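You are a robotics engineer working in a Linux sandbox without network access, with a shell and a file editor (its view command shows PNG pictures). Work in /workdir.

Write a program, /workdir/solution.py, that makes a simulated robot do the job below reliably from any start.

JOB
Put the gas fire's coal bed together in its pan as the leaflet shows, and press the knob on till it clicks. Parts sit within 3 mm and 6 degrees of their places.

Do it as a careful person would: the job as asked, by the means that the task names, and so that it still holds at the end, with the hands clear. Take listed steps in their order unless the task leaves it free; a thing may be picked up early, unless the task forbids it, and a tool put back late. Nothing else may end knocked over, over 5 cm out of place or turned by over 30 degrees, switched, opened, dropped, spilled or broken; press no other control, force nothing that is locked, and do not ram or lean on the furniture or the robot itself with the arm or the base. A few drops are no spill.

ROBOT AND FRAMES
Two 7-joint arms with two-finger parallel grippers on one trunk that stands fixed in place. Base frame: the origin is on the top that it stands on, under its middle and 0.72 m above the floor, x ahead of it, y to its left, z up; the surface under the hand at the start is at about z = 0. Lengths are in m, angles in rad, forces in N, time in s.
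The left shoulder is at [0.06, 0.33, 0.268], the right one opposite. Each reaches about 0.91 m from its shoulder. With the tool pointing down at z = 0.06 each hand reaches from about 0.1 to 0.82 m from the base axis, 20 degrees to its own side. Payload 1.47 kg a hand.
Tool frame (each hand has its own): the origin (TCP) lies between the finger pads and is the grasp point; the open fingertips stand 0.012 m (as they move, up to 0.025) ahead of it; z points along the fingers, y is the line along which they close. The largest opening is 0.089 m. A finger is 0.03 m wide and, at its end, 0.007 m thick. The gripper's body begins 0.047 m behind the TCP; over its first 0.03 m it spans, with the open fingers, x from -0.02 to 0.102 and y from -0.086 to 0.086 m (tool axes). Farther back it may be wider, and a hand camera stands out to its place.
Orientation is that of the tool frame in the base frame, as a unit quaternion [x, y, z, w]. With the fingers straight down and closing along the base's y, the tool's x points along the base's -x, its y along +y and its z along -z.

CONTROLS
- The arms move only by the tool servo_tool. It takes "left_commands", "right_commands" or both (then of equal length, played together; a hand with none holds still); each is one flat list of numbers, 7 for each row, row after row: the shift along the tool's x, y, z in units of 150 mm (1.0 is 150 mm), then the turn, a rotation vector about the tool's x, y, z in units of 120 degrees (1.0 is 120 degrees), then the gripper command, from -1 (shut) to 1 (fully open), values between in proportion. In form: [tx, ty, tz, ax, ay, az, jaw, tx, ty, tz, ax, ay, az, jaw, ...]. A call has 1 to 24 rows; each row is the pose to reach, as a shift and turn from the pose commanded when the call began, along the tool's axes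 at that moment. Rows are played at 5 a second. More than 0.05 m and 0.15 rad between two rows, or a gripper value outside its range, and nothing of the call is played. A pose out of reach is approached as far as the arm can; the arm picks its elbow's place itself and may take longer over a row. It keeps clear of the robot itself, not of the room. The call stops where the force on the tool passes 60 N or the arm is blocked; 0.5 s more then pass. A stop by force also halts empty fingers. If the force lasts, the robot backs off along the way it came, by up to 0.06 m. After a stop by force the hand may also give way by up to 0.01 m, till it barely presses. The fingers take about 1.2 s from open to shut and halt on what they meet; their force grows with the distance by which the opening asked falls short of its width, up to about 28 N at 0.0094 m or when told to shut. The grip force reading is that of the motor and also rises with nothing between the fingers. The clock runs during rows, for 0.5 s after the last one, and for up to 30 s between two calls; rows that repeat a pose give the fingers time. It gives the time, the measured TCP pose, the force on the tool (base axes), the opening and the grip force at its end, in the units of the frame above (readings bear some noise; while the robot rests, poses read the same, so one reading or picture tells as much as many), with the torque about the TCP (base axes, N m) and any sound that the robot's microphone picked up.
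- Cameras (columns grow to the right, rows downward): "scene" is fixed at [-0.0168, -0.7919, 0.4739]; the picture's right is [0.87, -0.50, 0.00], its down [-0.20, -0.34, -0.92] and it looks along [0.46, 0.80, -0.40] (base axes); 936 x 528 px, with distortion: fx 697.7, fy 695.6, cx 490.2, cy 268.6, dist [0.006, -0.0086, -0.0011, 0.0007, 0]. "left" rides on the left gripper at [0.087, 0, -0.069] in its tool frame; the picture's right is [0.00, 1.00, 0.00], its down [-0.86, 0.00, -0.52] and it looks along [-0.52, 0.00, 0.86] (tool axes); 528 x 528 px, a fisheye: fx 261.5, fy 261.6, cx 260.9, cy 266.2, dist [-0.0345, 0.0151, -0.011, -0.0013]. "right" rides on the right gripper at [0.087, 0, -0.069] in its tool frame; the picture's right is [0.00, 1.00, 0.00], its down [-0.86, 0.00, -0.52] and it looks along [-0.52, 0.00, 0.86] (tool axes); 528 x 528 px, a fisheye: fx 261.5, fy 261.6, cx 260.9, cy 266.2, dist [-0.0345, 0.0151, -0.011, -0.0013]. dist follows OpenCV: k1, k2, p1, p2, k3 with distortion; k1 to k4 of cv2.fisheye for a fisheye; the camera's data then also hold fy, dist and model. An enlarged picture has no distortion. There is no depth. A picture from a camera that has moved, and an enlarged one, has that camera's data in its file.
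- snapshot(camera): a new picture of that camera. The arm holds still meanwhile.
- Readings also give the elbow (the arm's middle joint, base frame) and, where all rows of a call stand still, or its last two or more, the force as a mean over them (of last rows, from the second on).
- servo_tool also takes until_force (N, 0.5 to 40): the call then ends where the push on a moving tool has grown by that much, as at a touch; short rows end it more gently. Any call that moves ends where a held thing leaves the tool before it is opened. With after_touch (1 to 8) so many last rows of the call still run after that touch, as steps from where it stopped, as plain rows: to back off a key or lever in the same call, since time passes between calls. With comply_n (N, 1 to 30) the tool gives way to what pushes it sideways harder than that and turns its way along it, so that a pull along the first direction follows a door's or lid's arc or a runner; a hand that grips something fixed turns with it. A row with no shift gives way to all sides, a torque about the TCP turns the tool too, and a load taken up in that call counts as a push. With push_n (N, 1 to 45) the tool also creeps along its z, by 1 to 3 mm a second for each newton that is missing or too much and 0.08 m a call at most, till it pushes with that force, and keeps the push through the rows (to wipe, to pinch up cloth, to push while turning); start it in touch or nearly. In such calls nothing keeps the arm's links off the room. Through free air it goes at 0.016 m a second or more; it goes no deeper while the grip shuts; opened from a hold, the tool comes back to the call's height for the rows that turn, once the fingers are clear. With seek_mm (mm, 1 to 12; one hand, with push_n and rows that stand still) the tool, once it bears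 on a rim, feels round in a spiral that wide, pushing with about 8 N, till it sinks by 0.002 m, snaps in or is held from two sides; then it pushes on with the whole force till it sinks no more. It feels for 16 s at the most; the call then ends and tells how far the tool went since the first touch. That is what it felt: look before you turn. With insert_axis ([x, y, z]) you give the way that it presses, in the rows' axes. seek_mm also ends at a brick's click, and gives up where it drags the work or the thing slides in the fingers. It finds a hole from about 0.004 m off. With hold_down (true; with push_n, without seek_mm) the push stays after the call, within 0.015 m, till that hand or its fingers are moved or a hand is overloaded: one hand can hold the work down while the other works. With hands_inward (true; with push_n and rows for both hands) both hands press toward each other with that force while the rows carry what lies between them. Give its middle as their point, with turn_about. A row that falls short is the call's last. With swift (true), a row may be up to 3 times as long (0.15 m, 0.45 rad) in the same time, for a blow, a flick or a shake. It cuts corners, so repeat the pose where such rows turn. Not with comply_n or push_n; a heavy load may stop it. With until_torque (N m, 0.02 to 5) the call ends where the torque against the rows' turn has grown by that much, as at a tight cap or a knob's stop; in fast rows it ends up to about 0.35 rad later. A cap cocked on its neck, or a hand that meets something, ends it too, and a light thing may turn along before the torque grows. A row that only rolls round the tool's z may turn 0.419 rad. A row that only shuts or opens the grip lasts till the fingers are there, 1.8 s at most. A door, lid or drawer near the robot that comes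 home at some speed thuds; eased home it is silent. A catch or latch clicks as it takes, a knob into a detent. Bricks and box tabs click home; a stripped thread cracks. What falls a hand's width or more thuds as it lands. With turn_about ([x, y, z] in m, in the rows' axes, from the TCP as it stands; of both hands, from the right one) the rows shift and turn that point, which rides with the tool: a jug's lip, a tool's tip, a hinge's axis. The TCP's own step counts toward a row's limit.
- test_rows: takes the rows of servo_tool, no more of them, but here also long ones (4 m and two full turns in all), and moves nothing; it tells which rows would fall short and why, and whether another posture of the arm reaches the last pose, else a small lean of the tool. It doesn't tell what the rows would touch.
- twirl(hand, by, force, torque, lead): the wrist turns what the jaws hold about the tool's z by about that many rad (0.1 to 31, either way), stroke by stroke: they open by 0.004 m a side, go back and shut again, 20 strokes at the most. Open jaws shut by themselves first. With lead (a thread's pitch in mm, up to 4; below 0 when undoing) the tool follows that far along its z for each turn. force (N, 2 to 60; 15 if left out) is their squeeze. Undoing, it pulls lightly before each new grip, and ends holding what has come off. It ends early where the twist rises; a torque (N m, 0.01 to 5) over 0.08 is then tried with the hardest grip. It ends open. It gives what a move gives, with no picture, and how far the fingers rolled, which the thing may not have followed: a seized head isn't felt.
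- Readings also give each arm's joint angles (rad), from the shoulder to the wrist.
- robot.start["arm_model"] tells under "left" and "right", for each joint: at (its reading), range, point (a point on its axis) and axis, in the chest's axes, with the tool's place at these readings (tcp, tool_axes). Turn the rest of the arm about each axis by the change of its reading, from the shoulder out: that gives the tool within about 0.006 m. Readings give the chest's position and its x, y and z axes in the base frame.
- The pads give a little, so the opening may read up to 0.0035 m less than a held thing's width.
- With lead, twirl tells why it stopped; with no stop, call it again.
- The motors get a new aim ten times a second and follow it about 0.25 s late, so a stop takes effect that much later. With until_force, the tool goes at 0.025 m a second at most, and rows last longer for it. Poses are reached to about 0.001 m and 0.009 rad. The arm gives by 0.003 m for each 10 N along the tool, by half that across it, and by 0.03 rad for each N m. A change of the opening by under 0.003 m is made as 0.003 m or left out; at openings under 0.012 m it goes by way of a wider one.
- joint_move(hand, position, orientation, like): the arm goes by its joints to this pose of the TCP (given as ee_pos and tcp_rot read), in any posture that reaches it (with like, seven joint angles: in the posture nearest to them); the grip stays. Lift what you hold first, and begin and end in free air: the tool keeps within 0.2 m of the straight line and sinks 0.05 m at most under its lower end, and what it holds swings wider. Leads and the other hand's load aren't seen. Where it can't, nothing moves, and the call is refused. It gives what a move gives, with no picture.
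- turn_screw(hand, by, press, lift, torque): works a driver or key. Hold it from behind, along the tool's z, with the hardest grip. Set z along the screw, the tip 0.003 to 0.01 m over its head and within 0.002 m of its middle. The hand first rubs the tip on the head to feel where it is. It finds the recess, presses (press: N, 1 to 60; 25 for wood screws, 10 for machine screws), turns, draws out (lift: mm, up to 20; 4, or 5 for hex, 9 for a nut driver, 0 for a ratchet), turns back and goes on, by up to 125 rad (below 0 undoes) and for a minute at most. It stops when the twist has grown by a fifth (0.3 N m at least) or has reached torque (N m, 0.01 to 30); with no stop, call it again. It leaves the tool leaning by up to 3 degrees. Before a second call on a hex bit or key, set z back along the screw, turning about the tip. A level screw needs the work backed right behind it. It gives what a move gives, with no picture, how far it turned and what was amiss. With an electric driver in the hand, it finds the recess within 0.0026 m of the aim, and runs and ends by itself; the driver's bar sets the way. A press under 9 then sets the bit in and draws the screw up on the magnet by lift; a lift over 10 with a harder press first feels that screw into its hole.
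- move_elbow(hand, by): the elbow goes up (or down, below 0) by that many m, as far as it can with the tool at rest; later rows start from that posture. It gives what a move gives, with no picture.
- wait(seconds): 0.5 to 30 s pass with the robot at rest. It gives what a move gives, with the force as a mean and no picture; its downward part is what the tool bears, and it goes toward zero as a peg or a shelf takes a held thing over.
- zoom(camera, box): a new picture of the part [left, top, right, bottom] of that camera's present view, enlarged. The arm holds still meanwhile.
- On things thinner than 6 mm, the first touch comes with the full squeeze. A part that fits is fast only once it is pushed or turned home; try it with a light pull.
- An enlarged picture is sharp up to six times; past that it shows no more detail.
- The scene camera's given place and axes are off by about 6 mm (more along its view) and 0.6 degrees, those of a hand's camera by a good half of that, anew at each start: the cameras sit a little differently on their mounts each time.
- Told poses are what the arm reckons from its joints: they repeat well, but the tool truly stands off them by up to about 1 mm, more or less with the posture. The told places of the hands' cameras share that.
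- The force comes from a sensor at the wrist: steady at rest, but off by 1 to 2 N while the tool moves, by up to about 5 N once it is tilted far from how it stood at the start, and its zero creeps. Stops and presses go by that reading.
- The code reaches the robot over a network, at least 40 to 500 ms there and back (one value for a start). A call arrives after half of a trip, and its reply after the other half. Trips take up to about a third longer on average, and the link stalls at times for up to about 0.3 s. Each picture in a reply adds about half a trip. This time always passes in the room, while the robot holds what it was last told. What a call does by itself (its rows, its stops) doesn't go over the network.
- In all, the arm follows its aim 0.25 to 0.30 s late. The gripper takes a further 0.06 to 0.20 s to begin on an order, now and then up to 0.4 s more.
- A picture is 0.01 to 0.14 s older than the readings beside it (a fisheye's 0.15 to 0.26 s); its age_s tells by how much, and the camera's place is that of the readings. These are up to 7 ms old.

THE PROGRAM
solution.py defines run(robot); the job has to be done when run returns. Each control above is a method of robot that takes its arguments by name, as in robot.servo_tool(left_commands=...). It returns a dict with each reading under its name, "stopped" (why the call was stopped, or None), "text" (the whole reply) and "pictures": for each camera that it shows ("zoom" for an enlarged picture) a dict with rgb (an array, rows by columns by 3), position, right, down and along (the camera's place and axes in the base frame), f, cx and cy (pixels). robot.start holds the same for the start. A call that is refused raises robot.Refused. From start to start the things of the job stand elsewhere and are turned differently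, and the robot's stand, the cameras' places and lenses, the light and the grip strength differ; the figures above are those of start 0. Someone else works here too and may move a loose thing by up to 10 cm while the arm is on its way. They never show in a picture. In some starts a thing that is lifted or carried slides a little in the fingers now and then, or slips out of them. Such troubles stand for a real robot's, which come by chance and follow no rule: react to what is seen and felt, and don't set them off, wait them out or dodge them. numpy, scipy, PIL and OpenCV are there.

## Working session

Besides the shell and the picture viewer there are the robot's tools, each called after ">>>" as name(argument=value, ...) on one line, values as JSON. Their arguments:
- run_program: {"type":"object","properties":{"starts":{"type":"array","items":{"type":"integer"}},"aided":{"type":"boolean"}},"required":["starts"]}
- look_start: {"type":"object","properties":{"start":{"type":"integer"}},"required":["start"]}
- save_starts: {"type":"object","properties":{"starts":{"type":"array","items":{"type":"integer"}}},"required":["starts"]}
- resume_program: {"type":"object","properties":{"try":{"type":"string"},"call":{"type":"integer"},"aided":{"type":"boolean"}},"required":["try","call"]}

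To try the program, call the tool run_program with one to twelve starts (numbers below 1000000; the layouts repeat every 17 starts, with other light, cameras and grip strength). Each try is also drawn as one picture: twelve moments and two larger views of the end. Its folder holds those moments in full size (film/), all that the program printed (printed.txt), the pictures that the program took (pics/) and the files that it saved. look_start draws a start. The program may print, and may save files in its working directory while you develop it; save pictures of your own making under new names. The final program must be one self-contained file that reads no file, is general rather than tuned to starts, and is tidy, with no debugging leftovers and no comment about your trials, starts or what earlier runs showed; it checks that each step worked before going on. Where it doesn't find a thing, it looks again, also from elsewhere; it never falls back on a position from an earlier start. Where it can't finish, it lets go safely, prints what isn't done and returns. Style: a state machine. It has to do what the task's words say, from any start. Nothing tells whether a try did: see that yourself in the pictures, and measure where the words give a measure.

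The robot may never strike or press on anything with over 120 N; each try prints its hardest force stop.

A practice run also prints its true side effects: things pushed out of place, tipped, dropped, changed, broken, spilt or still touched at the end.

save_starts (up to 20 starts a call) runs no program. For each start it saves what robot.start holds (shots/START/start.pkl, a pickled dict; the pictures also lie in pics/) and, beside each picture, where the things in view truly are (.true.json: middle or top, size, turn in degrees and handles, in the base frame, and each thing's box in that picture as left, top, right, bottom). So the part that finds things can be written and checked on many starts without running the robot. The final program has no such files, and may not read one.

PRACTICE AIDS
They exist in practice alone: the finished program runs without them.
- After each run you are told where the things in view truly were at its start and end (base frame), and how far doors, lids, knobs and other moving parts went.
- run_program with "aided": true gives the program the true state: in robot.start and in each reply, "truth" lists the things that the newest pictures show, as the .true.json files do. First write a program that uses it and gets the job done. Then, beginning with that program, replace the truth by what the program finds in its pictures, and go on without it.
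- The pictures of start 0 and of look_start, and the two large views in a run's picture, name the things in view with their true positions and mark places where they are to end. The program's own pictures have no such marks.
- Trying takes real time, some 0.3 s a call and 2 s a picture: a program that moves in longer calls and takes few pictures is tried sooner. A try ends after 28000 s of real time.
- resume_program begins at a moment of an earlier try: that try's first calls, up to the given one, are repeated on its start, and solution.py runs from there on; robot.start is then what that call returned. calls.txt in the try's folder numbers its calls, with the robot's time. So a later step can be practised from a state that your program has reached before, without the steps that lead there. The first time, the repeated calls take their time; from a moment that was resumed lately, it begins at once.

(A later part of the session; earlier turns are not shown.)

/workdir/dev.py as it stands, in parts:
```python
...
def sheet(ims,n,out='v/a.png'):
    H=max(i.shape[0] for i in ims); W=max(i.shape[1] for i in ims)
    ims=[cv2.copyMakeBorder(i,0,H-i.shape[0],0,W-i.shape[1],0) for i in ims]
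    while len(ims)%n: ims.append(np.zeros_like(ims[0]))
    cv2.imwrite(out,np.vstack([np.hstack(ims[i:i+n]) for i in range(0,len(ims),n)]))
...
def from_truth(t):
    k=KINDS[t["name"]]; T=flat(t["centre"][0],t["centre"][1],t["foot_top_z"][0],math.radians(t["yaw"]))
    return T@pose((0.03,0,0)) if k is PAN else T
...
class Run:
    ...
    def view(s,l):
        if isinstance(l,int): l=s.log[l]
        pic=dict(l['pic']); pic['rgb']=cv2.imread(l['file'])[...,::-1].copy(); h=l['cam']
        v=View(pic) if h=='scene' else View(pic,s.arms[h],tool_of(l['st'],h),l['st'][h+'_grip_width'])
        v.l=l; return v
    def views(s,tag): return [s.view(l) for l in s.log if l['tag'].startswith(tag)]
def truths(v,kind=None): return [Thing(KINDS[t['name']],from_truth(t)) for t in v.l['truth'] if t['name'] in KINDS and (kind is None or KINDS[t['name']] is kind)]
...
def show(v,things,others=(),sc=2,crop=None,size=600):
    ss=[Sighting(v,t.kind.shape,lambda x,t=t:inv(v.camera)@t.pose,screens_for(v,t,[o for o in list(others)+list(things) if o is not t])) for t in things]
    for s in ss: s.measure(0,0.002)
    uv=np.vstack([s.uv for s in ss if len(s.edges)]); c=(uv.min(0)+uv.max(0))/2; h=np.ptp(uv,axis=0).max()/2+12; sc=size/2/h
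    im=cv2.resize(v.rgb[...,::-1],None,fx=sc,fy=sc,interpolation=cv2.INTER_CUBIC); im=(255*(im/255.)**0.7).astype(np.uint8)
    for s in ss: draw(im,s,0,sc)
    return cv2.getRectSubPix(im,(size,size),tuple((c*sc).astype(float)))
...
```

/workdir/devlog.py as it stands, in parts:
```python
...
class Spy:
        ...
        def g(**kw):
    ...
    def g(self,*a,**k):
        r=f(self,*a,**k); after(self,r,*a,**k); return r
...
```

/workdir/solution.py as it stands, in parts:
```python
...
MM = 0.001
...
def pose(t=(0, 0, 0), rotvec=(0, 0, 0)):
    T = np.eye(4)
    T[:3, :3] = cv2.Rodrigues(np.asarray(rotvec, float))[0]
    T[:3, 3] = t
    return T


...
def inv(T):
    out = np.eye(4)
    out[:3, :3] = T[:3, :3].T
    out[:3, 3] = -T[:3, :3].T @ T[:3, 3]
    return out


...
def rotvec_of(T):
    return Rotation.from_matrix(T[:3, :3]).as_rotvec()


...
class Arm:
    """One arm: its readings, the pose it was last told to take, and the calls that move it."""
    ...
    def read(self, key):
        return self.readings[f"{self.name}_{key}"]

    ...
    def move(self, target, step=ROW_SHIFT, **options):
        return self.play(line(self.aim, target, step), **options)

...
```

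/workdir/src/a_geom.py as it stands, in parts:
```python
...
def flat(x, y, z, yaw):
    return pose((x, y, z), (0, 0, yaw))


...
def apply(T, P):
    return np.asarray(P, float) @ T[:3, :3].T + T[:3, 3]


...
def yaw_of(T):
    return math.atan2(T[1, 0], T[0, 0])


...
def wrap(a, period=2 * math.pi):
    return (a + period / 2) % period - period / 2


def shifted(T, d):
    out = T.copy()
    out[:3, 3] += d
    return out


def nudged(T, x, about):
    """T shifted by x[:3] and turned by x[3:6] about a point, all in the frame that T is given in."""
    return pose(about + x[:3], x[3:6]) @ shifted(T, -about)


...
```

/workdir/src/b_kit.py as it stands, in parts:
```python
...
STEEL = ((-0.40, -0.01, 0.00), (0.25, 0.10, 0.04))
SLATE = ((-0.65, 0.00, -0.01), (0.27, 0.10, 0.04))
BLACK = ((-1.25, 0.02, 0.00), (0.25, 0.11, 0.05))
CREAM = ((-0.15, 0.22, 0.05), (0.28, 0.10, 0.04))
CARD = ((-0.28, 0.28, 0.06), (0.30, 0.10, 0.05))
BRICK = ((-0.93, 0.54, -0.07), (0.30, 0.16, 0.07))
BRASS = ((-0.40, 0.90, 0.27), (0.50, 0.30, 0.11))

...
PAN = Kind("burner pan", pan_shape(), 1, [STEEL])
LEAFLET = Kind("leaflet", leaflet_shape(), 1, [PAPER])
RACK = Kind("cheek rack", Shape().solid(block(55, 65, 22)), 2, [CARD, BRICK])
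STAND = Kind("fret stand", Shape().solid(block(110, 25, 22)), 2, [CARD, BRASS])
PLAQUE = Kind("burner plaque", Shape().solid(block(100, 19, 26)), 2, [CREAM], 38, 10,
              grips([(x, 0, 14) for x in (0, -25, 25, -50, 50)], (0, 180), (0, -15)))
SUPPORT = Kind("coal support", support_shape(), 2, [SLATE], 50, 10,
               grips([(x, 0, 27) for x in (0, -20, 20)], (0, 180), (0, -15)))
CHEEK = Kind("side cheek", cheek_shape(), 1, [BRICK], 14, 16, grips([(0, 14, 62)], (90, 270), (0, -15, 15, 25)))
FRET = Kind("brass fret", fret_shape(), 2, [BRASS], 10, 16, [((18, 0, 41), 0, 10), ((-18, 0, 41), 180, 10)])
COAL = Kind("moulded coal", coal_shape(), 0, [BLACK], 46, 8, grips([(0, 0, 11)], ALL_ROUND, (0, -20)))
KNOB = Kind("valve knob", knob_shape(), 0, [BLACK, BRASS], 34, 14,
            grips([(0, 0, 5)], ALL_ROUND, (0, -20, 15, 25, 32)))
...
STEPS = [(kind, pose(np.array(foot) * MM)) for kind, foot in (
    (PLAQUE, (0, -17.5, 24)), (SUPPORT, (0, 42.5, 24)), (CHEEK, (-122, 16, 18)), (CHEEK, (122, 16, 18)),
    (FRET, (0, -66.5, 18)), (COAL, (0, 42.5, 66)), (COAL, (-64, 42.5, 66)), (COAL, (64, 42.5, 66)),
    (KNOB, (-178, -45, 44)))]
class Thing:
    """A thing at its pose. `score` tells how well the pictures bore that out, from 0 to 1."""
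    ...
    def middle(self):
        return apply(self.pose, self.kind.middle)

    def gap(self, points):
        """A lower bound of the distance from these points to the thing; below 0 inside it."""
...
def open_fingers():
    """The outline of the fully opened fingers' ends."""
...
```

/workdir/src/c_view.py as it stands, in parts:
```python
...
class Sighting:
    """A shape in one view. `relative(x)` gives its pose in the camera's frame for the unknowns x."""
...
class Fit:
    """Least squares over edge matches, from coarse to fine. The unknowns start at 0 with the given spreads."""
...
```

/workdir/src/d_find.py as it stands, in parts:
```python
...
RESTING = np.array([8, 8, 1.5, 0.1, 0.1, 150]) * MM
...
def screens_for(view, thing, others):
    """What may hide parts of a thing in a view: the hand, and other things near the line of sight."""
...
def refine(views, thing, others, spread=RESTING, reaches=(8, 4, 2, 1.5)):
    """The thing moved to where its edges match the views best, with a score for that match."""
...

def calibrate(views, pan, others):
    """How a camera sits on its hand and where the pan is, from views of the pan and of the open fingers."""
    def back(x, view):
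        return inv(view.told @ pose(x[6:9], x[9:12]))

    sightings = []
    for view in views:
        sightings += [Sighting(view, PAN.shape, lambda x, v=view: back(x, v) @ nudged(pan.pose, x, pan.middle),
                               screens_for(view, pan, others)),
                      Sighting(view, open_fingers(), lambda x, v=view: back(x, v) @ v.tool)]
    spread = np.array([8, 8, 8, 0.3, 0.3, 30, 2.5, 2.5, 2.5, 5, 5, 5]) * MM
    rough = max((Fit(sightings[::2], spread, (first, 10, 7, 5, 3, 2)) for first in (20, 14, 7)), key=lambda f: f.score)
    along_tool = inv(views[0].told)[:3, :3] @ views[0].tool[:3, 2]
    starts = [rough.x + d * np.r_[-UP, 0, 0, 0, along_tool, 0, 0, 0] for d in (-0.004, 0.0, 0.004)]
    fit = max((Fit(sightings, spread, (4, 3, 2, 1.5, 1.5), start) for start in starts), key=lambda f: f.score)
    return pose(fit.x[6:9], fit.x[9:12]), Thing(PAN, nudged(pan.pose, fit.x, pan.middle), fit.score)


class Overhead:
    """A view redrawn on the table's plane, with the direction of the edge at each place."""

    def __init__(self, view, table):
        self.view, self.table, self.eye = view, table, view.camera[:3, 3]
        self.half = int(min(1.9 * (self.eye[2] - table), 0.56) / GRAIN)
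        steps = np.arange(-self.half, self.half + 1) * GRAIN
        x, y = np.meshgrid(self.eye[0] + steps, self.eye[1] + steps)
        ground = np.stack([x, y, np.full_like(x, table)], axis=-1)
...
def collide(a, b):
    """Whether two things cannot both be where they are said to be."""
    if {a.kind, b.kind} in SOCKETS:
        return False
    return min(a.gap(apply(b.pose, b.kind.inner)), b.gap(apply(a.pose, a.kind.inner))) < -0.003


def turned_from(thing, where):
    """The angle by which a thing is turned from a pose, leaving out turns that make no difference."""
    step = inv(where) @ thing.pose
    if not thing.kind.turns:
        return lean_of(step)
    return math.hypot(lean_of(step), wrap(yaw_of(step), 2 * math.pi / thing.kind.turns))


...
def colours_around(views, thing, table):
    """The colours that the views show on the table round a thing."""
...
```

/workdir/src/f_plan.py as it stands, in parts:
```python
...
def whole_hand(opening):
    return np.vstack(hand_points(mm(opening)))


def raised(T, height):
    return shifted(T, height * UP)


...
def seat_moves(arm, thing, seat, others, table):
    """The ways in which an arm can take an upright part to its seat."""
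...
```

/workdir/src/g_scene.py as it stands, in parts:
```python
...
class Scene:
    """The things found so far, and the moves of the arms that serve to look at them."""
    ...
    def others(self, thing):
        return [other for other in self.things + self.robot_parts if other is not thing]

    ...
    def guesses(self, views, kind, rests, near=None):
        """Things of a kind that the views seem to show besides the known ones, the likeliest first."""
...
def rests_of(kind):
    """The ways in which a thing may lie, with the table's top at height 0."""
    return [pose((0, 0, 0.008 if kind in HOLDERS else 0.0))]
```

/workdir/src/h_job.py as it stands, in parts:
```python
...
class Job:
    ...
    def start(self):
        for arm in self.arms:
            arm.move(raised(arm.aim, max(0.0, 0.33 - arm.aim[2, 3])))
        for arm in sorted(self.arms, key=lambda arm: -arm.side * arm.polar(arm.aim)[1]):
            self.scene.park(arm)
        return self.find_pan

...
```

```bash
cd /workdir && sed -n 335,352p runs/014_start117/calls.txt | cut -c1-260; cat > exp_head.py <<'E'
import pickle as _pickle
np.set_printoptions(precision=2,suppress=True,linewidth=200)
E
cat > exp1.py <<'E'
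def run(robot):
    rd=dict(robot.start)
    arm=Arm(robot,rd,"left"); arm.order=0.0
    base=arm.aim.copy()
    def probe(dx,dy,dyaw=0):
        T=base@pose((dx*MM,dy*MM,0),(0,0,math.radians(dyaw)))
        arm.move(T,0.01)
        e0=inv(T)@arm.tool
        arm.move(raised(T,-0.028),0.003,until_force=6)
        e=inv(T)@arm.tool
        print("try",dx,dy,dyaw,"before",e0[:3,3]*1000,np.degrees(rotvec_of(e0)),"at",e[:3,3]*1000,np.degrees(rotvec_of(e)),"F",np.array(arm.read("wrist_force")),"T",np.array(arm.read("ft_torque")))
        deep=e[2,3]>0.018
        arm.move(raised(arm.aim,e[2,3]),0.01)
        return deep
    for d in ((0,0),(0,1),(0,-1),(0,2),(0,-2),(1,0),(-1,0),(2,0),(-2,0),(0,0,0.5),(0,0,-0.5),(0,0,1),(0,0,-1)): probe(*d)
    print([(t["name"],t["centre"],t["yaw"]) for t in robot.snapshot(camera="left")["truth"] if t["name"].startswith("burner")])
E
cat src/[a-e]_*.py src/f_plan.py exp_head.py exp1.py > solution.py
```

```text
335 627.9 s servo_tool
336 629.2 s wait
337 629.6 s snapshot
338 631.0 s servo_tool
339 632.4 s wait
340 632.8 s snapshot
341 634.3 s servo_tool
342 636.5 s servo_tool
343 637.8 s servo_tool
344 639.1 s wait
345 639.4 s snapshot
346 640.9 s servo_tool
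347 643.1 s servo_tool
348 661.4 s servo_tool
349 663.3 s servo_tool
350 665.0 s servo_tool
351 665.3 s test_rows
352 668.2 s servo_tool
```

>>> resume_program(try="014_start117", call=341, aided=true)

```text
start 117: the program ran to its end; ended at 698 s after 40 calls; force stops 0; side effects: fb plaque is still touched; picture: runs/015_start117/film.png
truly, at the start (base frame, m): burner pan middle [0.347, 0.107, 0.025], turned -91.0 degrees; burner plaque middle [0.283, 0.363, 0.009], turned 2.0 degrees; coal support middle [0.356, 0.472, 0.021], turned 3.0 degrees; moulded coal middle [0.478, -0.108, 0.017], turned -103.0 degrees; moulded coal middle [0.575, -0.159, 0.017], turned -49.0 degrees; moulded coal middle [0.473, -0.312, 0.017], turned 83.0 degrees; side cheek middle [0.313, -0.384, 0.054], turned -87.0 degrees; side cheek middle [0.316, -0.444, 0.054], turned -87.0 degrees; brass fret middle [0.359, -0.214, 0.041], turned -94.0 degrees; valve knob middle [0.212, 0.231, 0.007], turned -177.0 degrees; fret stand middle [0.359, -0.214, 0.007], turned -94.0 degrees; gas fire leaflet middle [0.608, 0.158, 0.129], turned -94.0 degrees; cheek rack middle [0.315, -0.414, 0.007], turned -87.0 degrees
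truly, at the end (base frame, m): burner pan middle [0.347, 0.107, 0.025], turned -91.0 degrees; burner plaque middle [0.329, 0.077, 0.052], turned -90.0 degrees; coal support middle [0.356, 0.472, 0.021], turned 3.0 degrees; moulded coal middle [0.478, -0.108, 0.017], turned -103.0 degrees; moulded coal middle [0.575, -0.159, 0.017], turned -49.0 degrees; moulded coal middle [0.473, -0.312, 0.017], turned 83.0 degrees; side cheek middle [0.313, -0.384, 0.054], turned -87.0 degrees; side cheek middle [0.316, -0.444, 0.054], turned -87.0 degrees; brass fret middle [0.359, -0.214, 0.041], turned -94.0 degrees; valve knob middle [0.212, 0.231, 0.007], turned -177.0 degrees; gas fire leaflet middle [0.608, 0.158, 0.129], turned -94.0 degrees; fret stand middle [0.359, -0.214, 0.007], turned -94.0 degrees; cedar slat middle [0.256, -0.775, 0.073], turned -93.0 degrees; cedar slat middle [0.301, -0.777, 0.073], turned -93.0 degrees; cedar slat middle [0.346, -0.78, 0.073], turned -93.0 degrees; cedar slat middle [0.391, -0.782, 0.073], turned -93.0 degrees
try 0 0 0 before [ 0.1  0.1 -0.2] [0. 0. 0.] at [ 0.26  0.51 21.1 ] [ 0.08  0.08 -0.  ] F [-0.5  0.  -1.2] T [-0.02  0.02 -0.01]
try 0 1 0 before [ 0.2 -0.7  0.2] [ 0.16  0.16 -0.  ] at [ 0.26 -0.39 21.2 ] [0.16 0.32 0.  ] F [ 0.5  0.4 -2.2] T [-0.07  0.07  0.  ]
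try 0 -1 0 before [ 0.09 -0.4   0.39] [0. 0. 0.] at [ 0.76 -1.16 11.19] [ 0.24  0.08 -0.  ] F [ 0.6  0.3 -1.3] T [-0.12  0.07  0.01]
try 0 2 0 before [ 0.03 -0.1   0.61] [-0.08 -0.24 -0.  ] at [-0.23 -0.39 21.61] [0.16 0.32 0.  ] F [ 0.6  0.3 -2.4] T [-0.05  0.09  0.  ]
try 0 -2 0 before [0.08 0.2  0.29] [-0.24 -0.08  0.  ] at [ 0.85 -0.46 11.38] [ 0.08  0.08 -0.  ] F [ 0.5  0.4 -1.4] T [-0.15  0.04  0.01]
try 1 0 0 before [0.11 0.38 0.59] [ 0.   -0.    0.16] at [-0.24  0.8  21.5 ] [0.   0.32 0.  ] F [ 0.3  0.4 -2. ] T [-0.06  0.05  0.  ]
try -1 0 0 before [-0.7  -0.08  0.51] [-0.24 -0.08  0.  ] at [ 0.65  0.31 21.3 ] [-0.16  0.33  0.  ] F [-0.9 -2.2 -2.1] T [-0.21  0.17 -0.06]
try 2 0 0 before [-0.7  -0.12  0.59] [0. 0. 0.] at [-0.12 -0.37 12.39] [ 0.   -0.    0.16] F [ 0.5  0.1 -2.1] T [-0.03  0.09 -0.01]
try -2 0 0 before [-0.51 -0.87  0.01] [ 0.08  0.08 -0.32] at [ 0.09  0.17 12.71] [ 0.08  0.24 -0.24] F [ 0.3  0.5 -2.1] T [-0.09  0.07 -0.02]
try 0 0 0.5 before [ 0.38 -0.81 -0.11] [-0.24 -0.24 -0.01] at [ 0.36 -1.16 11.69] [ 0.33  0.32 -0.01] F [ 0.4  0.3 -2. ] T [-0.06  0.07  0.  ]
try 0 0 -0.5 before [ 0.19 -0.2  -0.8 ] [ 0.08 -0.08  0.42] at [-0.25  0.61 21.41] [-0.32  0.33  0.18] F [ 0.3 -0.1 -1.9] T [-0.08  0.1  -0.14]
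try 0 0 1 before [-0.29  0.21  0.1 ] [ 0.16 -0.17  0.3 ] at [-0.15 -0.44  9.3 ] [ 0.24 -0.25  0.13] F [ 0.1  0.5 -1.2] T [-0.05  0.02  0.  ]
try 0 0 -1 before [-0.4 -0.1  0.4] [-0.25  0.08  0.19] at [ 0.28  0.55 12.2 ] [-0.33  0.16  0.76] F [ 0.7  0.7 -2.1] T [-0.12  0.12 -0.28]
[('burner pan', [0.347, 0.107, 0.025], -91.0), ('burner plaque', [0.329, 0.077, 0.052], -89.0)]
```

```bash
cd /workdir && tail -22 runs/014_start123/dev.txt | cut -c1-240; echo; tail -32 runs/014_start115/dev.txt | cut -c1-240; cat > t8.py <<'E'
from dev import *
R=Run('014_start119')
vs=[R.view(i) for i in (6,7,8)]
pan=[Thing(PAN,t[1]) for t in R.log[6]['things'] if t[0]=='burner pan'][0]
m,p=calibrate(vs,pan,[]); print(p.score,m[:3,3],p.pose[:3,3],truths(vs[0],PAN)[0].pose[:3,3],pan.pose[:3,3])
tp=truths(vs[0],PAN)[0]; m2,p2=calibrate(vs,tp,[]); print(p2.score,m2[:3,3],p2.pose[:3,3])
R.arms['right'].mount=m
ims=[show(v,[p],size=500) for v in vs]
R2=Run('014_start120')
ls=[l for l in R2.log if l['tag']=='approach valve knob']
for l in ls[:3]:
    R2.arms['left'].mount=l['mounts']['left']; v=R2.view(l); k=[Thing(KNOB,t[1]) for t in l['things'] if t[0]=='valve knob'][0]
    f=refine([v],k,[],RESTING*(0.5,0.5,1,1,1,0.5),(5,3,1.5)); print(f.score,f.info); ims.append(show(v,[f],size=500))
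sheet(ims,3)
E
python t8.py
```

```text
align moulded coal call 413 t 766 cpu 77
    held 0.90 slid [ 0.7  0.4 -1.1] [0.9 2.8 0.7] err [ 0.   0.3 -1. ] tilt 1/2 dyaw -1
    held 0.85 slid [ 1.   0.3 -1.1] [1.3 3.4 2.3] err [-0.  -0.3 -1.4] tilt 1/3 dyaw -2
    held 0.83 slid [ 0.9  0.4 -1.1] [1.8 3.3 3.4] err [ 0.4  0.2 -1.2] tilt 0/4 dyaw -4
insert moulded coal call 422 t 777 cpu 77
    short -0.0 pan err [-0.2  0.2 -0.8] tilt 0/0 dyaw -1
check moulded coal call 425 t 783 cpu 77
    sits False (np.float64(0.72), np.float64(0.82), array([-1.9,  0.9, -3. ]), 3.1, 2) err [ 0.3  0.5 -0.6] tilt 3/0 dyaw -1
CHOSE moulded coal left cost 9.0 lean 0 open 0.066
approach moulded coal call 434 t 793 cpu 78
    recheck True err [-0.5 -0.7 -2.6] tilt 0/0 dyaw -0
grasp moulded coal call 439 t 804 cpu 78
    recheck True err [-0.2 -0.2 -1.1] tilt 0/0 dyaw 0
    held 0.97 slid [ 0.2  0.3 -1.6] [ 0.2  0.3 -0.2] err [-0.3  0.2 -1.5] tilt 1/0 dyaw -0
carry moulded coal call 447 t 817 cpu 78
      travel failed left [ 0.69 -0.68  0.07  0.01  0.    1.45] [ 0.44 -0.19  0.13  0.   -0.   -1.53] call 447
    held 0.97 slid [ 0.3  0.3 -1.6] [ 0.4  0.5 -0. ] err [-0.2  0.3 -1.4] tilt 1/0 dyaw -0
      travel failed left [ 0.69 -0.68  0.07  0.01  0.    1.45] [ 0.44 -0.19  0.13  0.    0.   -1.53] call 449
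    held 0.97 slid [ 0.1  0.4 -1.5] [0.6 0.6 0.1] err [-0.3  0.2 -1.5] tilt 1/0 dyaw -0
finish moulded coal call 451 t 823 cpu 81
      travel failed left [ 0.69 -0.68  0.07  0.01  0.    1.45] [ 0.3   1.    0.34  0.    0.   -0.  ] call 451
END the moulded coal could not be carried to its place calls 452 pics 94 t 826 cpu 81 elbows {'left': (0.3639, 452), 'right': (0.411, 299)} {'grasp': 9, 'insert': 8, 'feel_in': 0, 'lost': 0, 'look_again': 0, 'press': 0}

    short 1.0 pan err [-0.6 -1.1 -1.6] tilt 0/0 dyaw 0
check moulded coal call 303 t 583 cpu 70
    sits True (np.float64(0.88), np.float64(0.9), array([ 2.1, -0.2, -0.5]), 1.8, 1) err [ 0.1 -1.3 -1.1] tilt 0/0 dyaw -1
CHOSE moulded coal left cost 6.2 lean 0 open 0.066
approach moulded coal call 308 t 587 cpu 70
    recheck True err [-0.4  0.7 -2.6] tilt 0/0 dyaw 0
CHOSE moulded coal left cost 4.7 lean 0 open 0.066
approach moulded coal call 314 t 599 cpu 71
    recheck True err [-1.1  0.5 -2.3] tilt 0/0 dyaw -0
grasp moulded coal call 318 t 605 cpu 71
    recheck True err [-0.8  0.1 -0.8] tilt 0/0 dyaw -1
    held 0.81 slid [ 1.1 -0.7 -1.4] [-0.7 -0.  -0.3] err [-0.1 -0.4 -0.5] tilt 1/0 dyaw 0
carry moulded coal call 326 t 618 cpu 72
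align moulded coal call 329 t 626 cpu 72
    held 0.73 slid [ 1.3 -0.7 -1.3] [-0.9 -2.2  0.1] err [ 0.3 -0.3 -1.2] tilt 2/0 dyaw -0
    held 0.82 slid [ 1.6 -0.7 -1.7] [-2.4 -0.2 -1. ] err [ 0.2 -0.2 -0.2] tilt 3/2 dyaw 0
    held 0.82 slid [ 1.4 -0.9 -2. ] [-2.4  0.6 -0.9] err [ 0.9 -0.1 -0.6] tilt 1/2 dyaw 1
insert moulded coal call 338 t 637 cpu 73
    short 1.7 pan err [-0.8  0.2 -1.7] tilt 0/0 dyaw 0
check moulded coal call 341 t 643 cpu 73
    sits True (np.float64(0.71), np.float64(0.75), array([-2.3, -1.4, -0.7]), 3.1, 1) err [-0.6 -0.5 -1.1] tilt 0/0 dyaw 1
      test_rows 346 left hand would fall short: row 6, 7, 8, 9 (row 6: the arm would meet the robot's body; short by 0.009 m and 0.0 rad; another posture of the arm reaches the las
      test_rows 347 left hand would fall short: row 7, 8, 9, 10 (row 7: the arm would meet the robot's body; short by 0.016 m and 0.0 rad; another posture of the arm reaches the la
      test_rows 348 left hand would fall short: row 7, 8, 9 (row 7: the arm would meet the robot's body; short by 0.019 m and 0.0 rad; another posture of the arm reaches the last p
      test_rows 349 left hand would fall short: row 8, 9, 10, 11 (row 8: the arm would meet the robot's body; short by 0.02 m and 0.0 rad; another posture of the arm reaches the la
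      test_rows 350 left hand would fall short: row 9, 10, 11 (row 9: the arm would meet the robot's body; short by 0.023 m and 0.0 rad; another posture of the arm reaches the last
      test_rows 351 left hand would fall short: row 8, 9, 10 (row 8: the arm would meet the robot's body; short by 0.025 m and 0.0 rad; another posture of the arm reaches the last 
      test_rows 352 left hand would fall short: row 8, 9, 10 (row 8: the arm would meet the robot's body; short by 0.023 m and 0.0 rad; another posture of the arm reaches the last 
      test_rows 355 right hand would fall short: row 7, 8, 9, 10, 11, 12, 17, 18, 19, 20, 21, 22, 23, 24 (row 7: the arm would meet the other arm; short by 0.013 m and 0.0 rad; ano
      test_rows 356 right hand would fall short: row 8, 9, 10, 11, 12, 13, 14, 15, 16, 17, 18, 19, 20, 21, 22, 23, 24 (row 8: the arm would meet the other arm; short by 0.148 m and
finish moulded coal call 356 t 660 cpu 79
END there is no way to take the valve knob to its place calls 356 pics 70 t 660 cpu 79 elbows {'left': (0.383, 64), 'right': (0.385, 207)} {'grasp': 8, 'insert': 9, 'feel_in': 0, 'lost': 0, 'look_again': 0, 'press': 0}
0.48686330446116677 [ 0.003 -0.003 -0.002] [0.342 0.155 0.012] [0.352 0.145 0.   ] [0.344 0.155 0.007]
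0.8035526871154588 [-0.003  0.004  0.014] [ 0.351  0.145 -0.001]
0.35243982396893114 (np.float64(0.9), array([0.28]), array([1.]))
0.39900334211192595 (np.float64(0.91), array([0.31]), array([1.]))
0.39123939324734325 (np.float64(0.9), array([0.31]), array([1.]))
```

View /workdir/v/a.png

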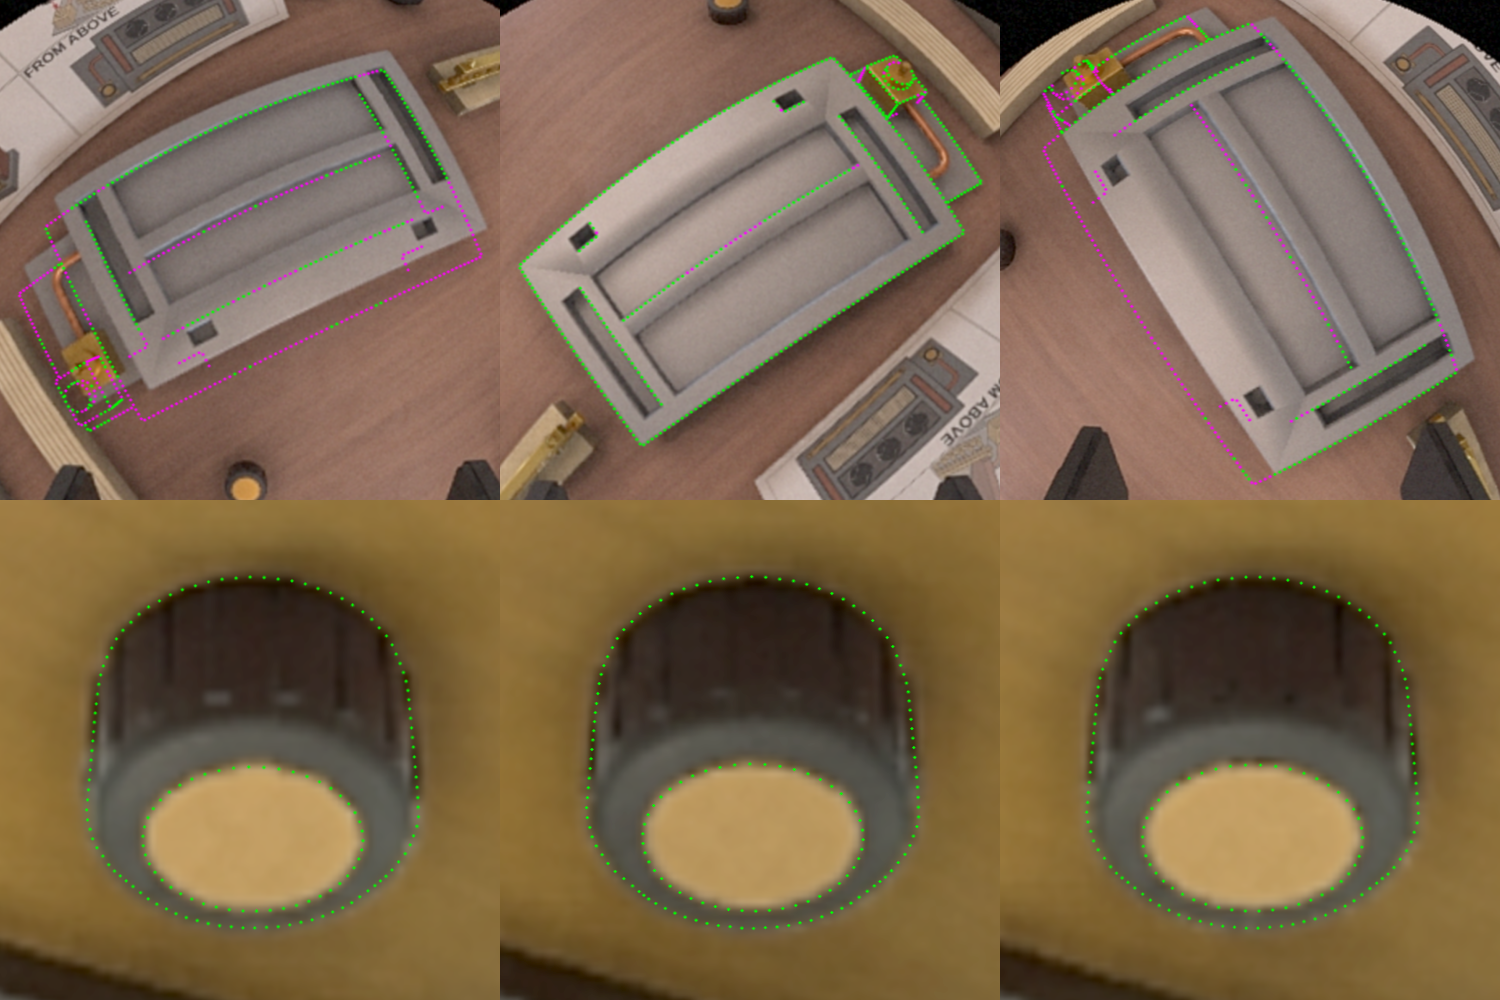

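```bash
cd /workdir && grep -h "calib [lr]" runs/014_*/dev.txt | cut -c1-120; cat > plan_dev.py <<'E'
from dev import *
for f in sorted(glob.glob('/workdir/src/[e-g]_*.py')): exec(compile(open(f).read(),f,'exec'))
START=pickle.load(open(sorted(glob.glob('shots/*/start.pkl'))[0],'rb'))
KINDS={k.name:k for k in (PAN,RACK,STAND,PLAQUE,SUPPORT,CHEEK,FRET,COAL,KNOB,LEAFLET)}
class FakeRobot:
    Refused=ValueError
    def __init__(s,st): s.start=dict(START); s.start.update(st)
    def test_rows(s,**k): return {"text":"ok"}
def scene_of(l):
    rb=FakeRobot(l['st']); rd=dict(rb.start); arms=[Arm(rb,rd,n) for n in('left','right')]
    sc=Scene(arms); cur=None
    for name,T,seated,moving in l['things']:
        t=Thing(KINDS[name],T); sc.things.append(t)
        if seated: sc.seated.append(t)
        if moving: cur=t
        if name=='burner pan': sc.pan=t
    sc.table=l['table']
    for a in arms: a.mount=l['mounts'][a.name]
    return sc,arms,cur
E
cat > t9.py <<'E'
from plan_dev import *
R=Run('014_start123'); l=R.log[-1]; sc,arms,cur=scene_of(l); arm=arms[0]
for t in sc.things: print(t.kind.name,(t.middle*1000).round(),t in sc.seated,t is cur)
pts=np.vstack([whole_hand(0.046),apply(l['in_hand'],cur.kind.shape.edges[::3,:3])])
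for o in sc.others(cur): print(o.kind.name,round(o.gap(apply(arm.aim,pts)),4),end='; ')
for a in arms:
  for th in [t for t in sc.things if t.kind is COAL and t not in sc.seated]:
    th.pose[2,3]=min(th.pose[2,3],sc.table) if th is cur else th.pose[2,3]
    ms=sorted(seat_moves(a,th,sc.pan.pose@STEPS[6][1],sc.others(th),sc.table),key=lambda m:m.cost); print(a.name,th.middle,[round(m.cost,1) for m in ms[:5]])
E
python t9.py
```

```text
    calib right True [ 0.2  0.8 -4.9] [-1.7  3.6  2.1] err [-0.7 -0.9 -1.5] tilt 0/0 dyaw 0
    calib left True [-0.3 -1.4 -2.7] [ 4.2 -2.3  2.2] err [-0.6 -1.1 -1.4] tilt 0/0 dyaw 0
    calib right True [-0.9 -3.5 -0.4] [-0.6 -2.7  4.2] err [-0.2 -0.1 -1.2] tilt 0/0 dyaw 1
    calib left True [ 0.8  2.6 -1. ] [-1.4  0.8  2.6] err [ 0.5 -0.7 -0. ] tilt 0/0 dyaw 0
    calib right True [-0.1 -1.2  5.8] [-1.6 -2.5 -1.4] err [ 0.7  0.4 -0.2] tilt 0/0 dyaw 0
    calib left True [ 3.8 -1.7  9.3] [-2.5  5.6 -0.4] err [-2.4 -1.3 -1.1] tilt 0/0 dyaw 0
    calib right False [0. 0. 0.] [0. 0. 0.] err [-8.  10.5  6.7] tilt 0/0 dyaw 0
    calib right False [0. 0. 0.] [0. 0. 0.] err [-8.  10.5  6.7] tilt 0/0 dyaw 0
    calib right True [-0.2 -1.   3.1] [ 0.9  3.7 -2.9] err [-0.   0.6  0.3] tilt 0/0 dyaw 0
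    calib left True [ -1.8  -1.7 -11.9] [-0.3 -3.6 -7.6] err [-0.4  0.6 -1.9] tilt 0/0 dyaw 0
    calib right True [-1.7  0.8 11.4] [ 3.6  0.4 -2.8] err [ 0.1 -0.4 -1.5] tilt 0/0 dyaw -0
    calib left True [-0.9  0.4 -2.2] [ 9.8 -0.6 -1. ] err [ 0.2 -0.6 -0.7] tilt 0/0 dyaw -0
    calib right True [-2.7  0.1  3.4] [ 0.5 -0.7 -1.8] err [-0.   0.1 -1.6] tilt 0/0 dyaw -1
    calib left True [-1.  -0.5 -1.8] [0.8 3.9 2.6] err [ 0.1  0.9 -1.8] tilt 0/0 dyaw -0
    calib right True [ 2.1 -1.6 -3. ] [-0.4  2.4  3.5] err [-0.3  0.3 -0.9] tilt 0/0 dyaw -0
    calib left True [ 0.9  0.  -0.6] [ 0.8 -3.1 -0.9] err [-0.2  0.1 -1.5] tilt 0/0 dyaw -0
    calib right True [-1.3  1.6  5.7] [-1.3 -1.1  3.6] err [ 0.8 -0.1 -0.4] tilt 0/0 dyaw 0
    calib left True [ 2.2 -2.4  2.8] [ 2.5 -0.4  2.6] err [ 0.6  0.2 -1.6] tilt 0/0 dyaw 0
    calib right True [-1.   1.1  3.3] [-8.   2.7  3.1] err [ 0.5  0.6 -0.9] tilt 0/0 dyaw -0
    calib left True [-1.3 -3.5  1.5] [-0.8  5.   1.3] err [ 0.5  0.  -0.8] tilt 0/0 dyaw -0
    calib right True [-0.6  3.   4.9] [4.4 1.4 2.9] err [-0.5  0.3 -0.9] tilt 0/0 dyaw 0
    calib left True [-3.2  1.2  7.3] [-3.2  3.9  1.3] err [-0.1 -0.1 -0.8] tilt 0/0 dyaw -0
    calib right True [ 1.7  2.1 -0.5] [ 2.   1.3 -0.3] err [-0.4 -0.9 -1.9] tilt 0/0 dyaw 0
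    calib left True [ 1.3 -0.4  6.5] [0.4 4.8 2.1] err [ 0.3 -0.9 -1.2] tilt 0/0 dyaw 0
burner pan [440. 218.  27.] False False
cheek rack [370. 794.   7.] False False
fret stand [ 372. -113.    6.] False False
burner plaque [418. 191.  35.] True False
coal support [478. 182.  49.] True False
side cheek [470. 308.  66.] True False
side cheek [433.  66.  67.] True False
brass fret [370. 199.  53.] True False
moulded coal [ 596. -106.   56.] False True
moulded coal [488. 246.  82.] False False
moulded coal [477. 183.  86.] True False
valve knob [264. 323.   6.] False False
burner pan 0.1097; cheek rack 0.7829; fret stand 0.0834; burner plaque 0.1882; coal support 0.1481; side cheek 0.2984; side cheek 0.1055; brass fret 0.1919; moulded coal 0.2799; moulded coal 0.2232; valve knob 0.4674; column 0.4393; column 0.3387; mast 0.1986; left [ 0.596 -0.106  0.016] [np.float64(9.2), np.float64(9.3), np.float64(9.4), np.float64(9.7), np.float64(9.8)]
left [0.488 0.246 0.082] [np.float64(10.8), np.float64(11.2), np.float64(12.2), np.float64(12.2), np.float64(13.3)]
right [ 0.596 -0.106  0.016] [np.float64(10.4), np.float64(10.4), np.float64(10.4), np.float64(10.4), np.float64(10.4)]
right [0.488 0.246 0.082] [np.float64(12.5), np.float64(12.9)]
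```

```bash
cd /workdir && cat > t10.py <<'E'
from dev import *
def mount_by_fingers(views):
    sightings=[Sighting(v, open_fingers(), lambda x, v=v: inv(v.told @ pose(x)) @ v.tool) for v in views]
    fits=[Fit(sightings,np.array([2.5,2.5,7])*MM,(5,3,1.5,1),(0,0,d*MM)) for d in (-14,-7,0,7,14)]
    return max(fits,key=lambda f:f.score),fits
for d in sorted(glob.glob('runs/014_*')):
    R=Run(d)
    for h in('left','right'):
        vs=[R.view(l) for l in R.log[:6] if l['cam']==h]
        f,fits=mount_by_fingers(vs); M=R.log[-1]['mounts'][h]
        print(d[-3:],h[0],'%.2f'%f.score,(f.x*1000).round(1),(M[:3,3]*1000).round(1),[(round(g.score,2),round(g.x[2]*1000)) for g in fits if abs(g.x[2]-f.x[2])>0.002])
E
python t10.py | sed 's/np.float64//g'
```

```text
115 l 0.71 [-0.8 -1.3 -2.9] [-0.3 -1.4 -2.7] [((0.36), 12)]
115 r 0.75 [ 0.4  0.8 -5. ] [ 0.2  0.8 -4.9] [((0.38), 12)]
117 l 0.66 [ 0.9  2.9 -1.1] [ 0.8  2.6 -1. ] [((0.45), -8), ((0.41), 10)]
117 r 0.74 [-1.2 -3.4 -0.8] [-0.9 -3.5 -0.4] [((0.24), -12), ((0.49), 6)]
118 l 0.71 [ 4.4 -1.3  9.4] [ 3.8 -1.7  9.3] [((0.21), -14), ((0.25), -3), ((0.27), 1), ((0.5), 15)]
118 r 0.70 [-0.3 -0.9  5.9] [-0.1 -1.2  5.8] [((0.23), -15)]
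119 l 0.67 [-2.1 -3.4 -2.1] [0. 0. 0.] [((0.38), -7), ((0.31), 8)]
119 r 0.67 [-2.7  2.9 13.4] [0. 0. 0.] [((0.31), -8), ((0.31), -4), ((0.47), 3)]
120 l 0.67 [ -1.9  -1.7 -11.9] [ -1.8  -1.7 -11.9] [((0.46), -5), ((0.37), 3), ((0.29), 13)]
120 r 0.67 [ 0.5 -0.8  2.8] [-0.2 -1.   3.1] [((0.31), -8)]
121 l 0.68 [-0.8 -0.3 -1.8] [-0.9  0.4 -2.2] [((0.51), -7), ((0.32), 10)]
121 r 0.68 [-1.7  0.6 11.5] [-1.7  0.8 11.4] [((0.23), -13), ((0.24), -4), ((0.47), 3)]
122 l 0.67 [-0.4 -0.5 -1.7] [-1.  -0.5 -1.8] [((0.4), 13)]
122 r 0.67 [-2.7  0.   3.5] [-2.7  0.1  3.4] [((0.47), -5), ((0.47), -5), ((0.52), 10)]
123 l 0.72 [ 0.4  0.1 -0.7] [ 0.9  0.  -0.6] [((0.54), 9)]
123 r 0.76 [ 2.3 -1.5 -3.3] [ 2.1 -1.6 -3. ] [((0.42), -12), ((0.52), 4), ((0.52), 4)]
124 l 0.65 [ 2.  -2.4  2.8] [ 2.2 -2.4  2.8] [((0.31), -11), ((0.39), -3), ((0.47), 9)]
124 r 0.74 [-1.5  1.7  5.7] [-1.3  1.6  5.7] [((0.22), -15), ((0.47), -2)]
125 l 0.67 [-0.8 -3.6  1.4] [-1.3 -3.5  1.5] [((0.36), -12), ((0.38), 7)]
125 r 0.66 [-0.8  2.   2.9] [-1.   1.1  3.3] [((0.46), -5)]
126 l 0.67 [-2.6  1.5  7.1] [-3.2  1.2  7.3] [((0.3), -13), ((0.46), 0)]
126 r 0.73 [-0.6  2.3  5.3] [-0.6  3.   4.9] [((0.33), -9)]
127 l 0.67 [ 1.8 -0.4  6.8] [ 1.3 -0.4  6.5] [((0.29), -12), ((0.46), 2)]
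127 r 0.74 [ 2.1  1.8 -0.4] [ 1.7  2.1 -0.5] [((0.49), -9), ((0.36), 12)]
```

```bash
cd /workdir && python - <<'E'
import re
p='src/d_find.py'; s=open(p).read()
old=s[s.index('def calibrate('):s.index('class Overhead')]
new='''def mount_by_fingers(views):
    """Where a camera sits on its hand, from the open fingers in its views."""
    sightings = [Sighting(view, open_fingers(), lambda x, v=view: inv(v.told @ pose(x)) @ v.tool) for view in views]
    fits = [Fit(sightings, (0.003, 0.003, 0.007), (5, 3, 1.5, 1), (0, 0, d * MM)) for d in (-14, -7, 0, 7, 14)]
    return pose(max(fits, key=lambda fit: fit.score).x)


def calibrate(views, pan, others):
    """How a camera is turned on its hand and where the pan is, from views of the pan and of the open fingers."""
    def back(x, view):
        return inv(view.camera @ pose(x[6:9], x[9:12]))

    sightings = []
    for view in views:
        sightings += [Sighting(view, PAN.shape, lambda x, v=view: back(x, v) @ nudged(pan.pose, x, pan.middle),
                               screens_for(view, pan, others)),
                      Sighting(view, open_fingers(), lambda x, v=view: back(x, v) @ v.tool)]
    spread = np.array([5, 5, 5, 0.3, 0.3, 20, 1, 1, 1, 5, 5, 5]) * MM
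    fit = max((Fit(sightings, spread, (first, 4, 3, 2, 1.5, 1.5)) for first in (12, 6)), key=lambda fit: fit.score)
    return pose(fit.x[6:9], fit.x[9:12]), Thing(PAN, nudged(pan.pose, fit.x, pan.middle), fit.score)


'''
s=s.replace(old,new); open(p,'w').write(s)
p='src/b_kit.py'; s=open(p).read()
s=s.replace("SLATE = ((-0.65, 0.00, -0.01), (0.27, 0.10, 0.04))","SLATE = ((-0.72, 0.03, 0.00), (0.30, 0.11, 0.04))")
s=s.replace("CARD = ((-0.28, 0.28, 0.06), (0.30, 0.10, 0.05))","CARD = ((-0.35, 0.27, 0.06), (0.35, 0.11, 0.05))")
s=s.replace("BRICK = ((-0.93, 0.54, -0.07), (0.30, 0.16, 0.07))","BRICK = ((-0.92, 0.62, -0.05), (0.33, 0.19, 0.11))")
s=s.replace("BRASS = ((-0.40, 0.90, 0.27), (0.50, 0.30, 0.11))","BRASS = ((-0.35, 0.85, 0.25), (0.50, 0.30, 0.12))")
s=s.replace("[BLACK, BRASS], 34","[BLACK, SLATE, BRASS], 34")
open(p,'w').write(s)
E
cat > bench.py <<'E'
from plan_dev import *
import time
def prep(d):
    R=Run(d); l0=R.log[0]; rb=FakeRobot(l0['st']); arms=[Arm(rb,dict(rb.start),n) for n in('left','right')]; sc=Scene(arms)
    R.arms={a.name:a for a in arms}
    ls=[l for l in R.log if l['tag'] in('find_pan','calibrate')][:12]
    vs=[R.view(l) for l in ls]
    for a in arms: a.mount=mount_by_fingers([v for v in vs[:6] if v.arm is a])
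    T={}
    for v in vs:
        for t in v.l['truth']:
            if t['name'] in globals()['TK']: T[(t['name'],tuple(np.round(t['centre'][:2],2)))]=Thing(TK[t['name']],from_truth(t))
    return R,sc,arms,vs,list(T.values())
TK=dict(KINDS); TK["gas fire leaflet"]=LEAFLET
import dev; dev.KINDS.update(TK)
if __name__=='__main__':
  for d in sorted(glob.glob('runs/'+sys.argv[1]+'*')):
    t0=time.time(); R,sc,arms,vs,T=prep(d); out=[]
    def judge(gs,kind):
        tr=[t for t in T if t.kind is kind]
        good=[max([g.score for g in gs if np.linalg.norm(g.middle[:2]-t.middle[:2])<(0.012 if kind is not LEAFLET else 0.04) and (kind is COAL or turned_from(g,t.pose)<0.2)],default=0) for t in tr]
        bad=max([g.score for g in gs if min([np.linalg.norm(g.middle[:2]-t.middle[:2]) for t in tr],default=1)>0.012 and not any(collide(g,t) for t in tr)],default=0)
        out.append('%s %s/%02d'%(kind.name.split()[-1][:4],','.join('%02d'%(100*x) for x in good),100*bad))
    gs=[g for v in vs[:6] for g in sc.guesses([v],PAN,rests_of(PAN))]; judge(gs,PAN)
    sc.pan=max(gs,key=lambda g:g.score); sc.things.append(sc.pan); tp=[t for t in T if t.kind is PAN][0]; out.append(str(((sc.pan.middle-tp.middle)*1000).round().astype(int)))
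    gs=sc.guesses(vs[:6],LEAFLET,rests_of(LEAFLET)); judge(gs,LEAFLET); sc.things+=[t for t in T if t.kind is LEAFLET]
    for a in arms:
        cv=[v for v in vs[6:] if v.arm is a][:3]
        if cv:
            m,p=calibrate(cv,sc.pan,sc.others(sc.pan)); a.mount=a.mount@m; sc.pan.pose=p.pose; sc.table=p.pose[2,3]; out.append('c%.2f'%p.score)
            sc.ground=(np.median(colours_around(cv,p,sc.table),axis=0),(0.45,0.15,0.05))
    for k in (RACK,STAND,PLAQUE,SUPPORT,CHEEK,FRET,COAL,KNOB):
        judge(sc.guesses(vs,k,rests_of(k)),k); 
        if k not in(RACK,STAND): sc.things+=[t for t in T if t.kind is k]
    print(d[-3:],' '.join(out),'%.0fs'%(time.time()-t0),flush=True)
E
(python bench.py 014_start11 > b1.txt 2>&1; python bench.py 014_start120 >> b1.txt 2>&1; python bench.py 014_start121 >> b1.txt 2>&1) & python bench.py '014_start12[2-7]' > b2.txt 2>&1; wait; cat b1.txt b2.txt
```

```text
115 pan 80/00 [-2  0 -1] leaf 75/00 c0.80 c0.82 rack 50/45 stan 54/53 plaq 69/42 supp 80/35 chee 60,58/40 fret 49/34 coal 60,59,50/39 knob 75/36 89s
117 pan 87/00 [-2  0  2] leaf 87/00 c0.81 c0.82 rack 46/51 stan 55/43 plaq 74/45 supp 71/00 chee 44,49/00 fret 49/00 coal 53,56,53/00 knob 78/31 80s
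118 pan 81/36 [-1  0  2] leaf 00/29 c0.71 c0.81 rack 55/00 stan 53/39 plaq 57/00 supp 45/00 chee 47,48/00 fret 52/27 coal 44,43,45/00 knob 55/30 69s
119 pan 84/00 [-6  1 -3] leaf 70/50 c0.80 rack 48/44 stan 59/43 plaq 55/44 supp 56/00 chee 47,56/46 fret 48/00 coal 51,69,43/00 knob 66/35 99s
120 pan 84/38 [-3  1 -1] leaf 53/26 c0.81 c0.77 rack 63/34 stan 56/50 plaq 71/32 supp 69/00 chee 51,46/26 fret 43/00 coal 56,53,64/27 knob 68/36 78s
121 pan 84/25 [ 1 -2 -1] leaf 45/29 c0.83 c0.82 rack 55/49 stan 65/49 plaq 74/38 supp 79/00 chee 48,43/00 fret 55/26 coal 57,60,54/28 knob 81/30 76s
122 pan 95/00 [ 1  0 -1] leaf 53/00 c0.83 c0.82 rack 63/47 stan 57/59 plaq 75/53 supp 80/00 chee 49,51/52 fret 46/28 coal 45,47,52/29 knob 84/38 89s
123 pan 84/41 [-1  0 -1] leaf /30 c0.71 c0.69 rack 52/66 stan 56/49 plaq 75/34 supp 83/37 chee 62,51/43 fret 52/43 coal 80,53,64/30 knob 82/43 81s
124 pan 83/34 [0 0 3] leaf 63/00 c0.69 rack 59/25 stan 52/28 plaq 54/33 supp 73/00 chee 45,49/00 fret 40/26 coal 46,50,52/30 knob 60/27 53s
125 pan 91/00 [-2  2  1] leaf 46/00 c0.77 rack 73/59 stan 63/67 plaq 56/42 supp 70/00 chee 52,65/29 fret 55/00 coal 53,60,62/00 knob 64/43 97s
126 pan 85/27 [-1 -2  0] leaf 68/26 c0.77 c0.80 rack 59/30 stan 64/47 plaq 78/00 supp 54/00 chee 42,49/31 fret 51/26 coal 64,65,71/00 knob 78/33 85s
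127 pan 82/00 [ 0 -3 -2] leaf 59/00 c0.79 c0.79 rack 53/54 stan 57/50 plaq 69/37 supp 76/00 chee 39,43/00 fret 53/00 coal 72,49,41/00 knob 69/33 90s
```

```bash
cd /workdir && cat > t11.py <<'E'
from dev import *
for d in sorted(glob.glob('runs/014_*')):
    R=Run(d); T={}
    for l in R.log:
        names={t['name'] for t in l['truth']}
        for n in names: 
            ts=[t for t in l['truth'] if t['name']==n]
            if len(ts)>=len(T.get(n,[])): T[n]=ts
    if 'burner pan' not in T: continue
    P=from_truth(T['burner pan'][0]); est=[t[1] for t in R.log[-1]['things'] if t[0]=='burner pan'][0]
    P=flat(*P[:3,3],yaw_of(est)) if abs(wrap(yaw_of(est)-yaw_of(P)))<0.02 else P
    P=shifted(P,np.r_[(np.array(T['burner pan'][0]['centre'])-apply(P,(-0.03,0,0)))[:2],0])
    s=[]
    for k,seat in STEPS:
        for t in T.get(k.name,[]):
            o=apply(inv(P@seat),[*t['centre'][:2],t['foot_top_z'][0]])*1000
            if np.linalg.norm(o)<12: s.append('%s(%.0f,%.0f,%.0f|%.0f,%d)'%(k.name.split()[1][:2],*o,math.degrees(wrap(math.radians(t['yaw'])-yaw_of(P),math.pi if k.turns==2 else 2*math.pi)),t['tilt']))
    print(d[-3:],' '.join(s).replace('-0,','0,').replace('-0|','0|'))
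print(R.log[-1]['truth'][0])
E
python t11.py
```

```text
115 pl(0,0,0|0,0) su(0,0,0|0,0) ch(0,-1,0|0,0) ch(0,0,0|0,0) fr(0,0,0|0,0) co(0,-1,0|-1,0) co(1,0,0|1,0) co(-1,-1,0|-1,0)
117 pl(0,0,0|1,0) su(0,0,0|0,0)
118 pl(0,0,0|0,0) su(0,-1,0|0,0) ch(1,1,0|0,0)
119 
120 pl(-1,0,0|0,0) su(0,0,0|0,0) ch(0,1,0|0,0) ch(0,0,0|0,0) fr(0,0,0|0,0) co(-1,0,0|0,0) co(1,-1,0|1,0) co(0,1,0|-1,0)
121 pl(1,0,0|0,0) su(1,0,0|0,0) ch(0,0,0|0,0) ch(0,-1,0|0,0) fr(-1,0,0|0,0) co(0,0,0|0,0) co(1,0,0|1,0) co(-1,0,0|2,0) kn(0,0,1|9,0)
122 pl(-1,-1,0|0,0) su(1,0,0|0,0) ch(0,0,0|0,0) ch(-1,0,0|0,0) fr(-1,1,0|0,0) co(1,0,0|-1,0) co(1,1,0|1,0) co(1,0,0|0,0) kn(0,1,1|-98,0)
123 pl(0,0,0|0,0) su(0,-1,0|0,0) ch(1,0,0|0,0) ch(0,0,0|-1,0) fr(0,0,0|0,0) co(0,-2,0|1,0) co(0,0,0|3,0)
124 pl(0,0,0|0,0) su(0,0,0|0,0) ch(0,1,0|0,0) ch(0,0,0|0,0) fr(0,0,0|0,0) co(1,-1,0|0,0) co(1,0,0|0,0)
125 pl(1,-1,0|0,0) su(0,-1,0|0,0) ch(1,0,0|0,0) ch(0,0,0|0,0) fr(0,0,0|0,0) co(0,-1,0|1,0) co(0,-1,0|-1,0) co(-1,-2,0|-1,0) kn(1,0,2|-93,0)
126 pl(1,0,0|0,0) su(0,0,0|0,0) ch(0,0,0|0,0) ch(0,1,0|0,0) fr(0,0,0|0,0) co(0,0,0|1,0) co(0,-1,0|0,0) co(0,0,0|1,0) kn(0,0,1|-62,0)
127 pl(0,-1,0|0,0) su(0,-1,0|0,0) ch(0,0,0|0,0) ch(0,1,0|0,0) fr(1,0,0|0,0) co(0,-1,0|0,0) co(1,1,0|3,0) co(1,0,0|1,0) kn(0,0,1|-59,0)
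{'name': 'burner pan', 'centre': [0.367, 0.107, 0.025], 'size': [0.35, 0.17, 0.058], 'yaw': -79.0, 'tilt': 0, 'foot_top_z': [-0.004, 0.054]}
```

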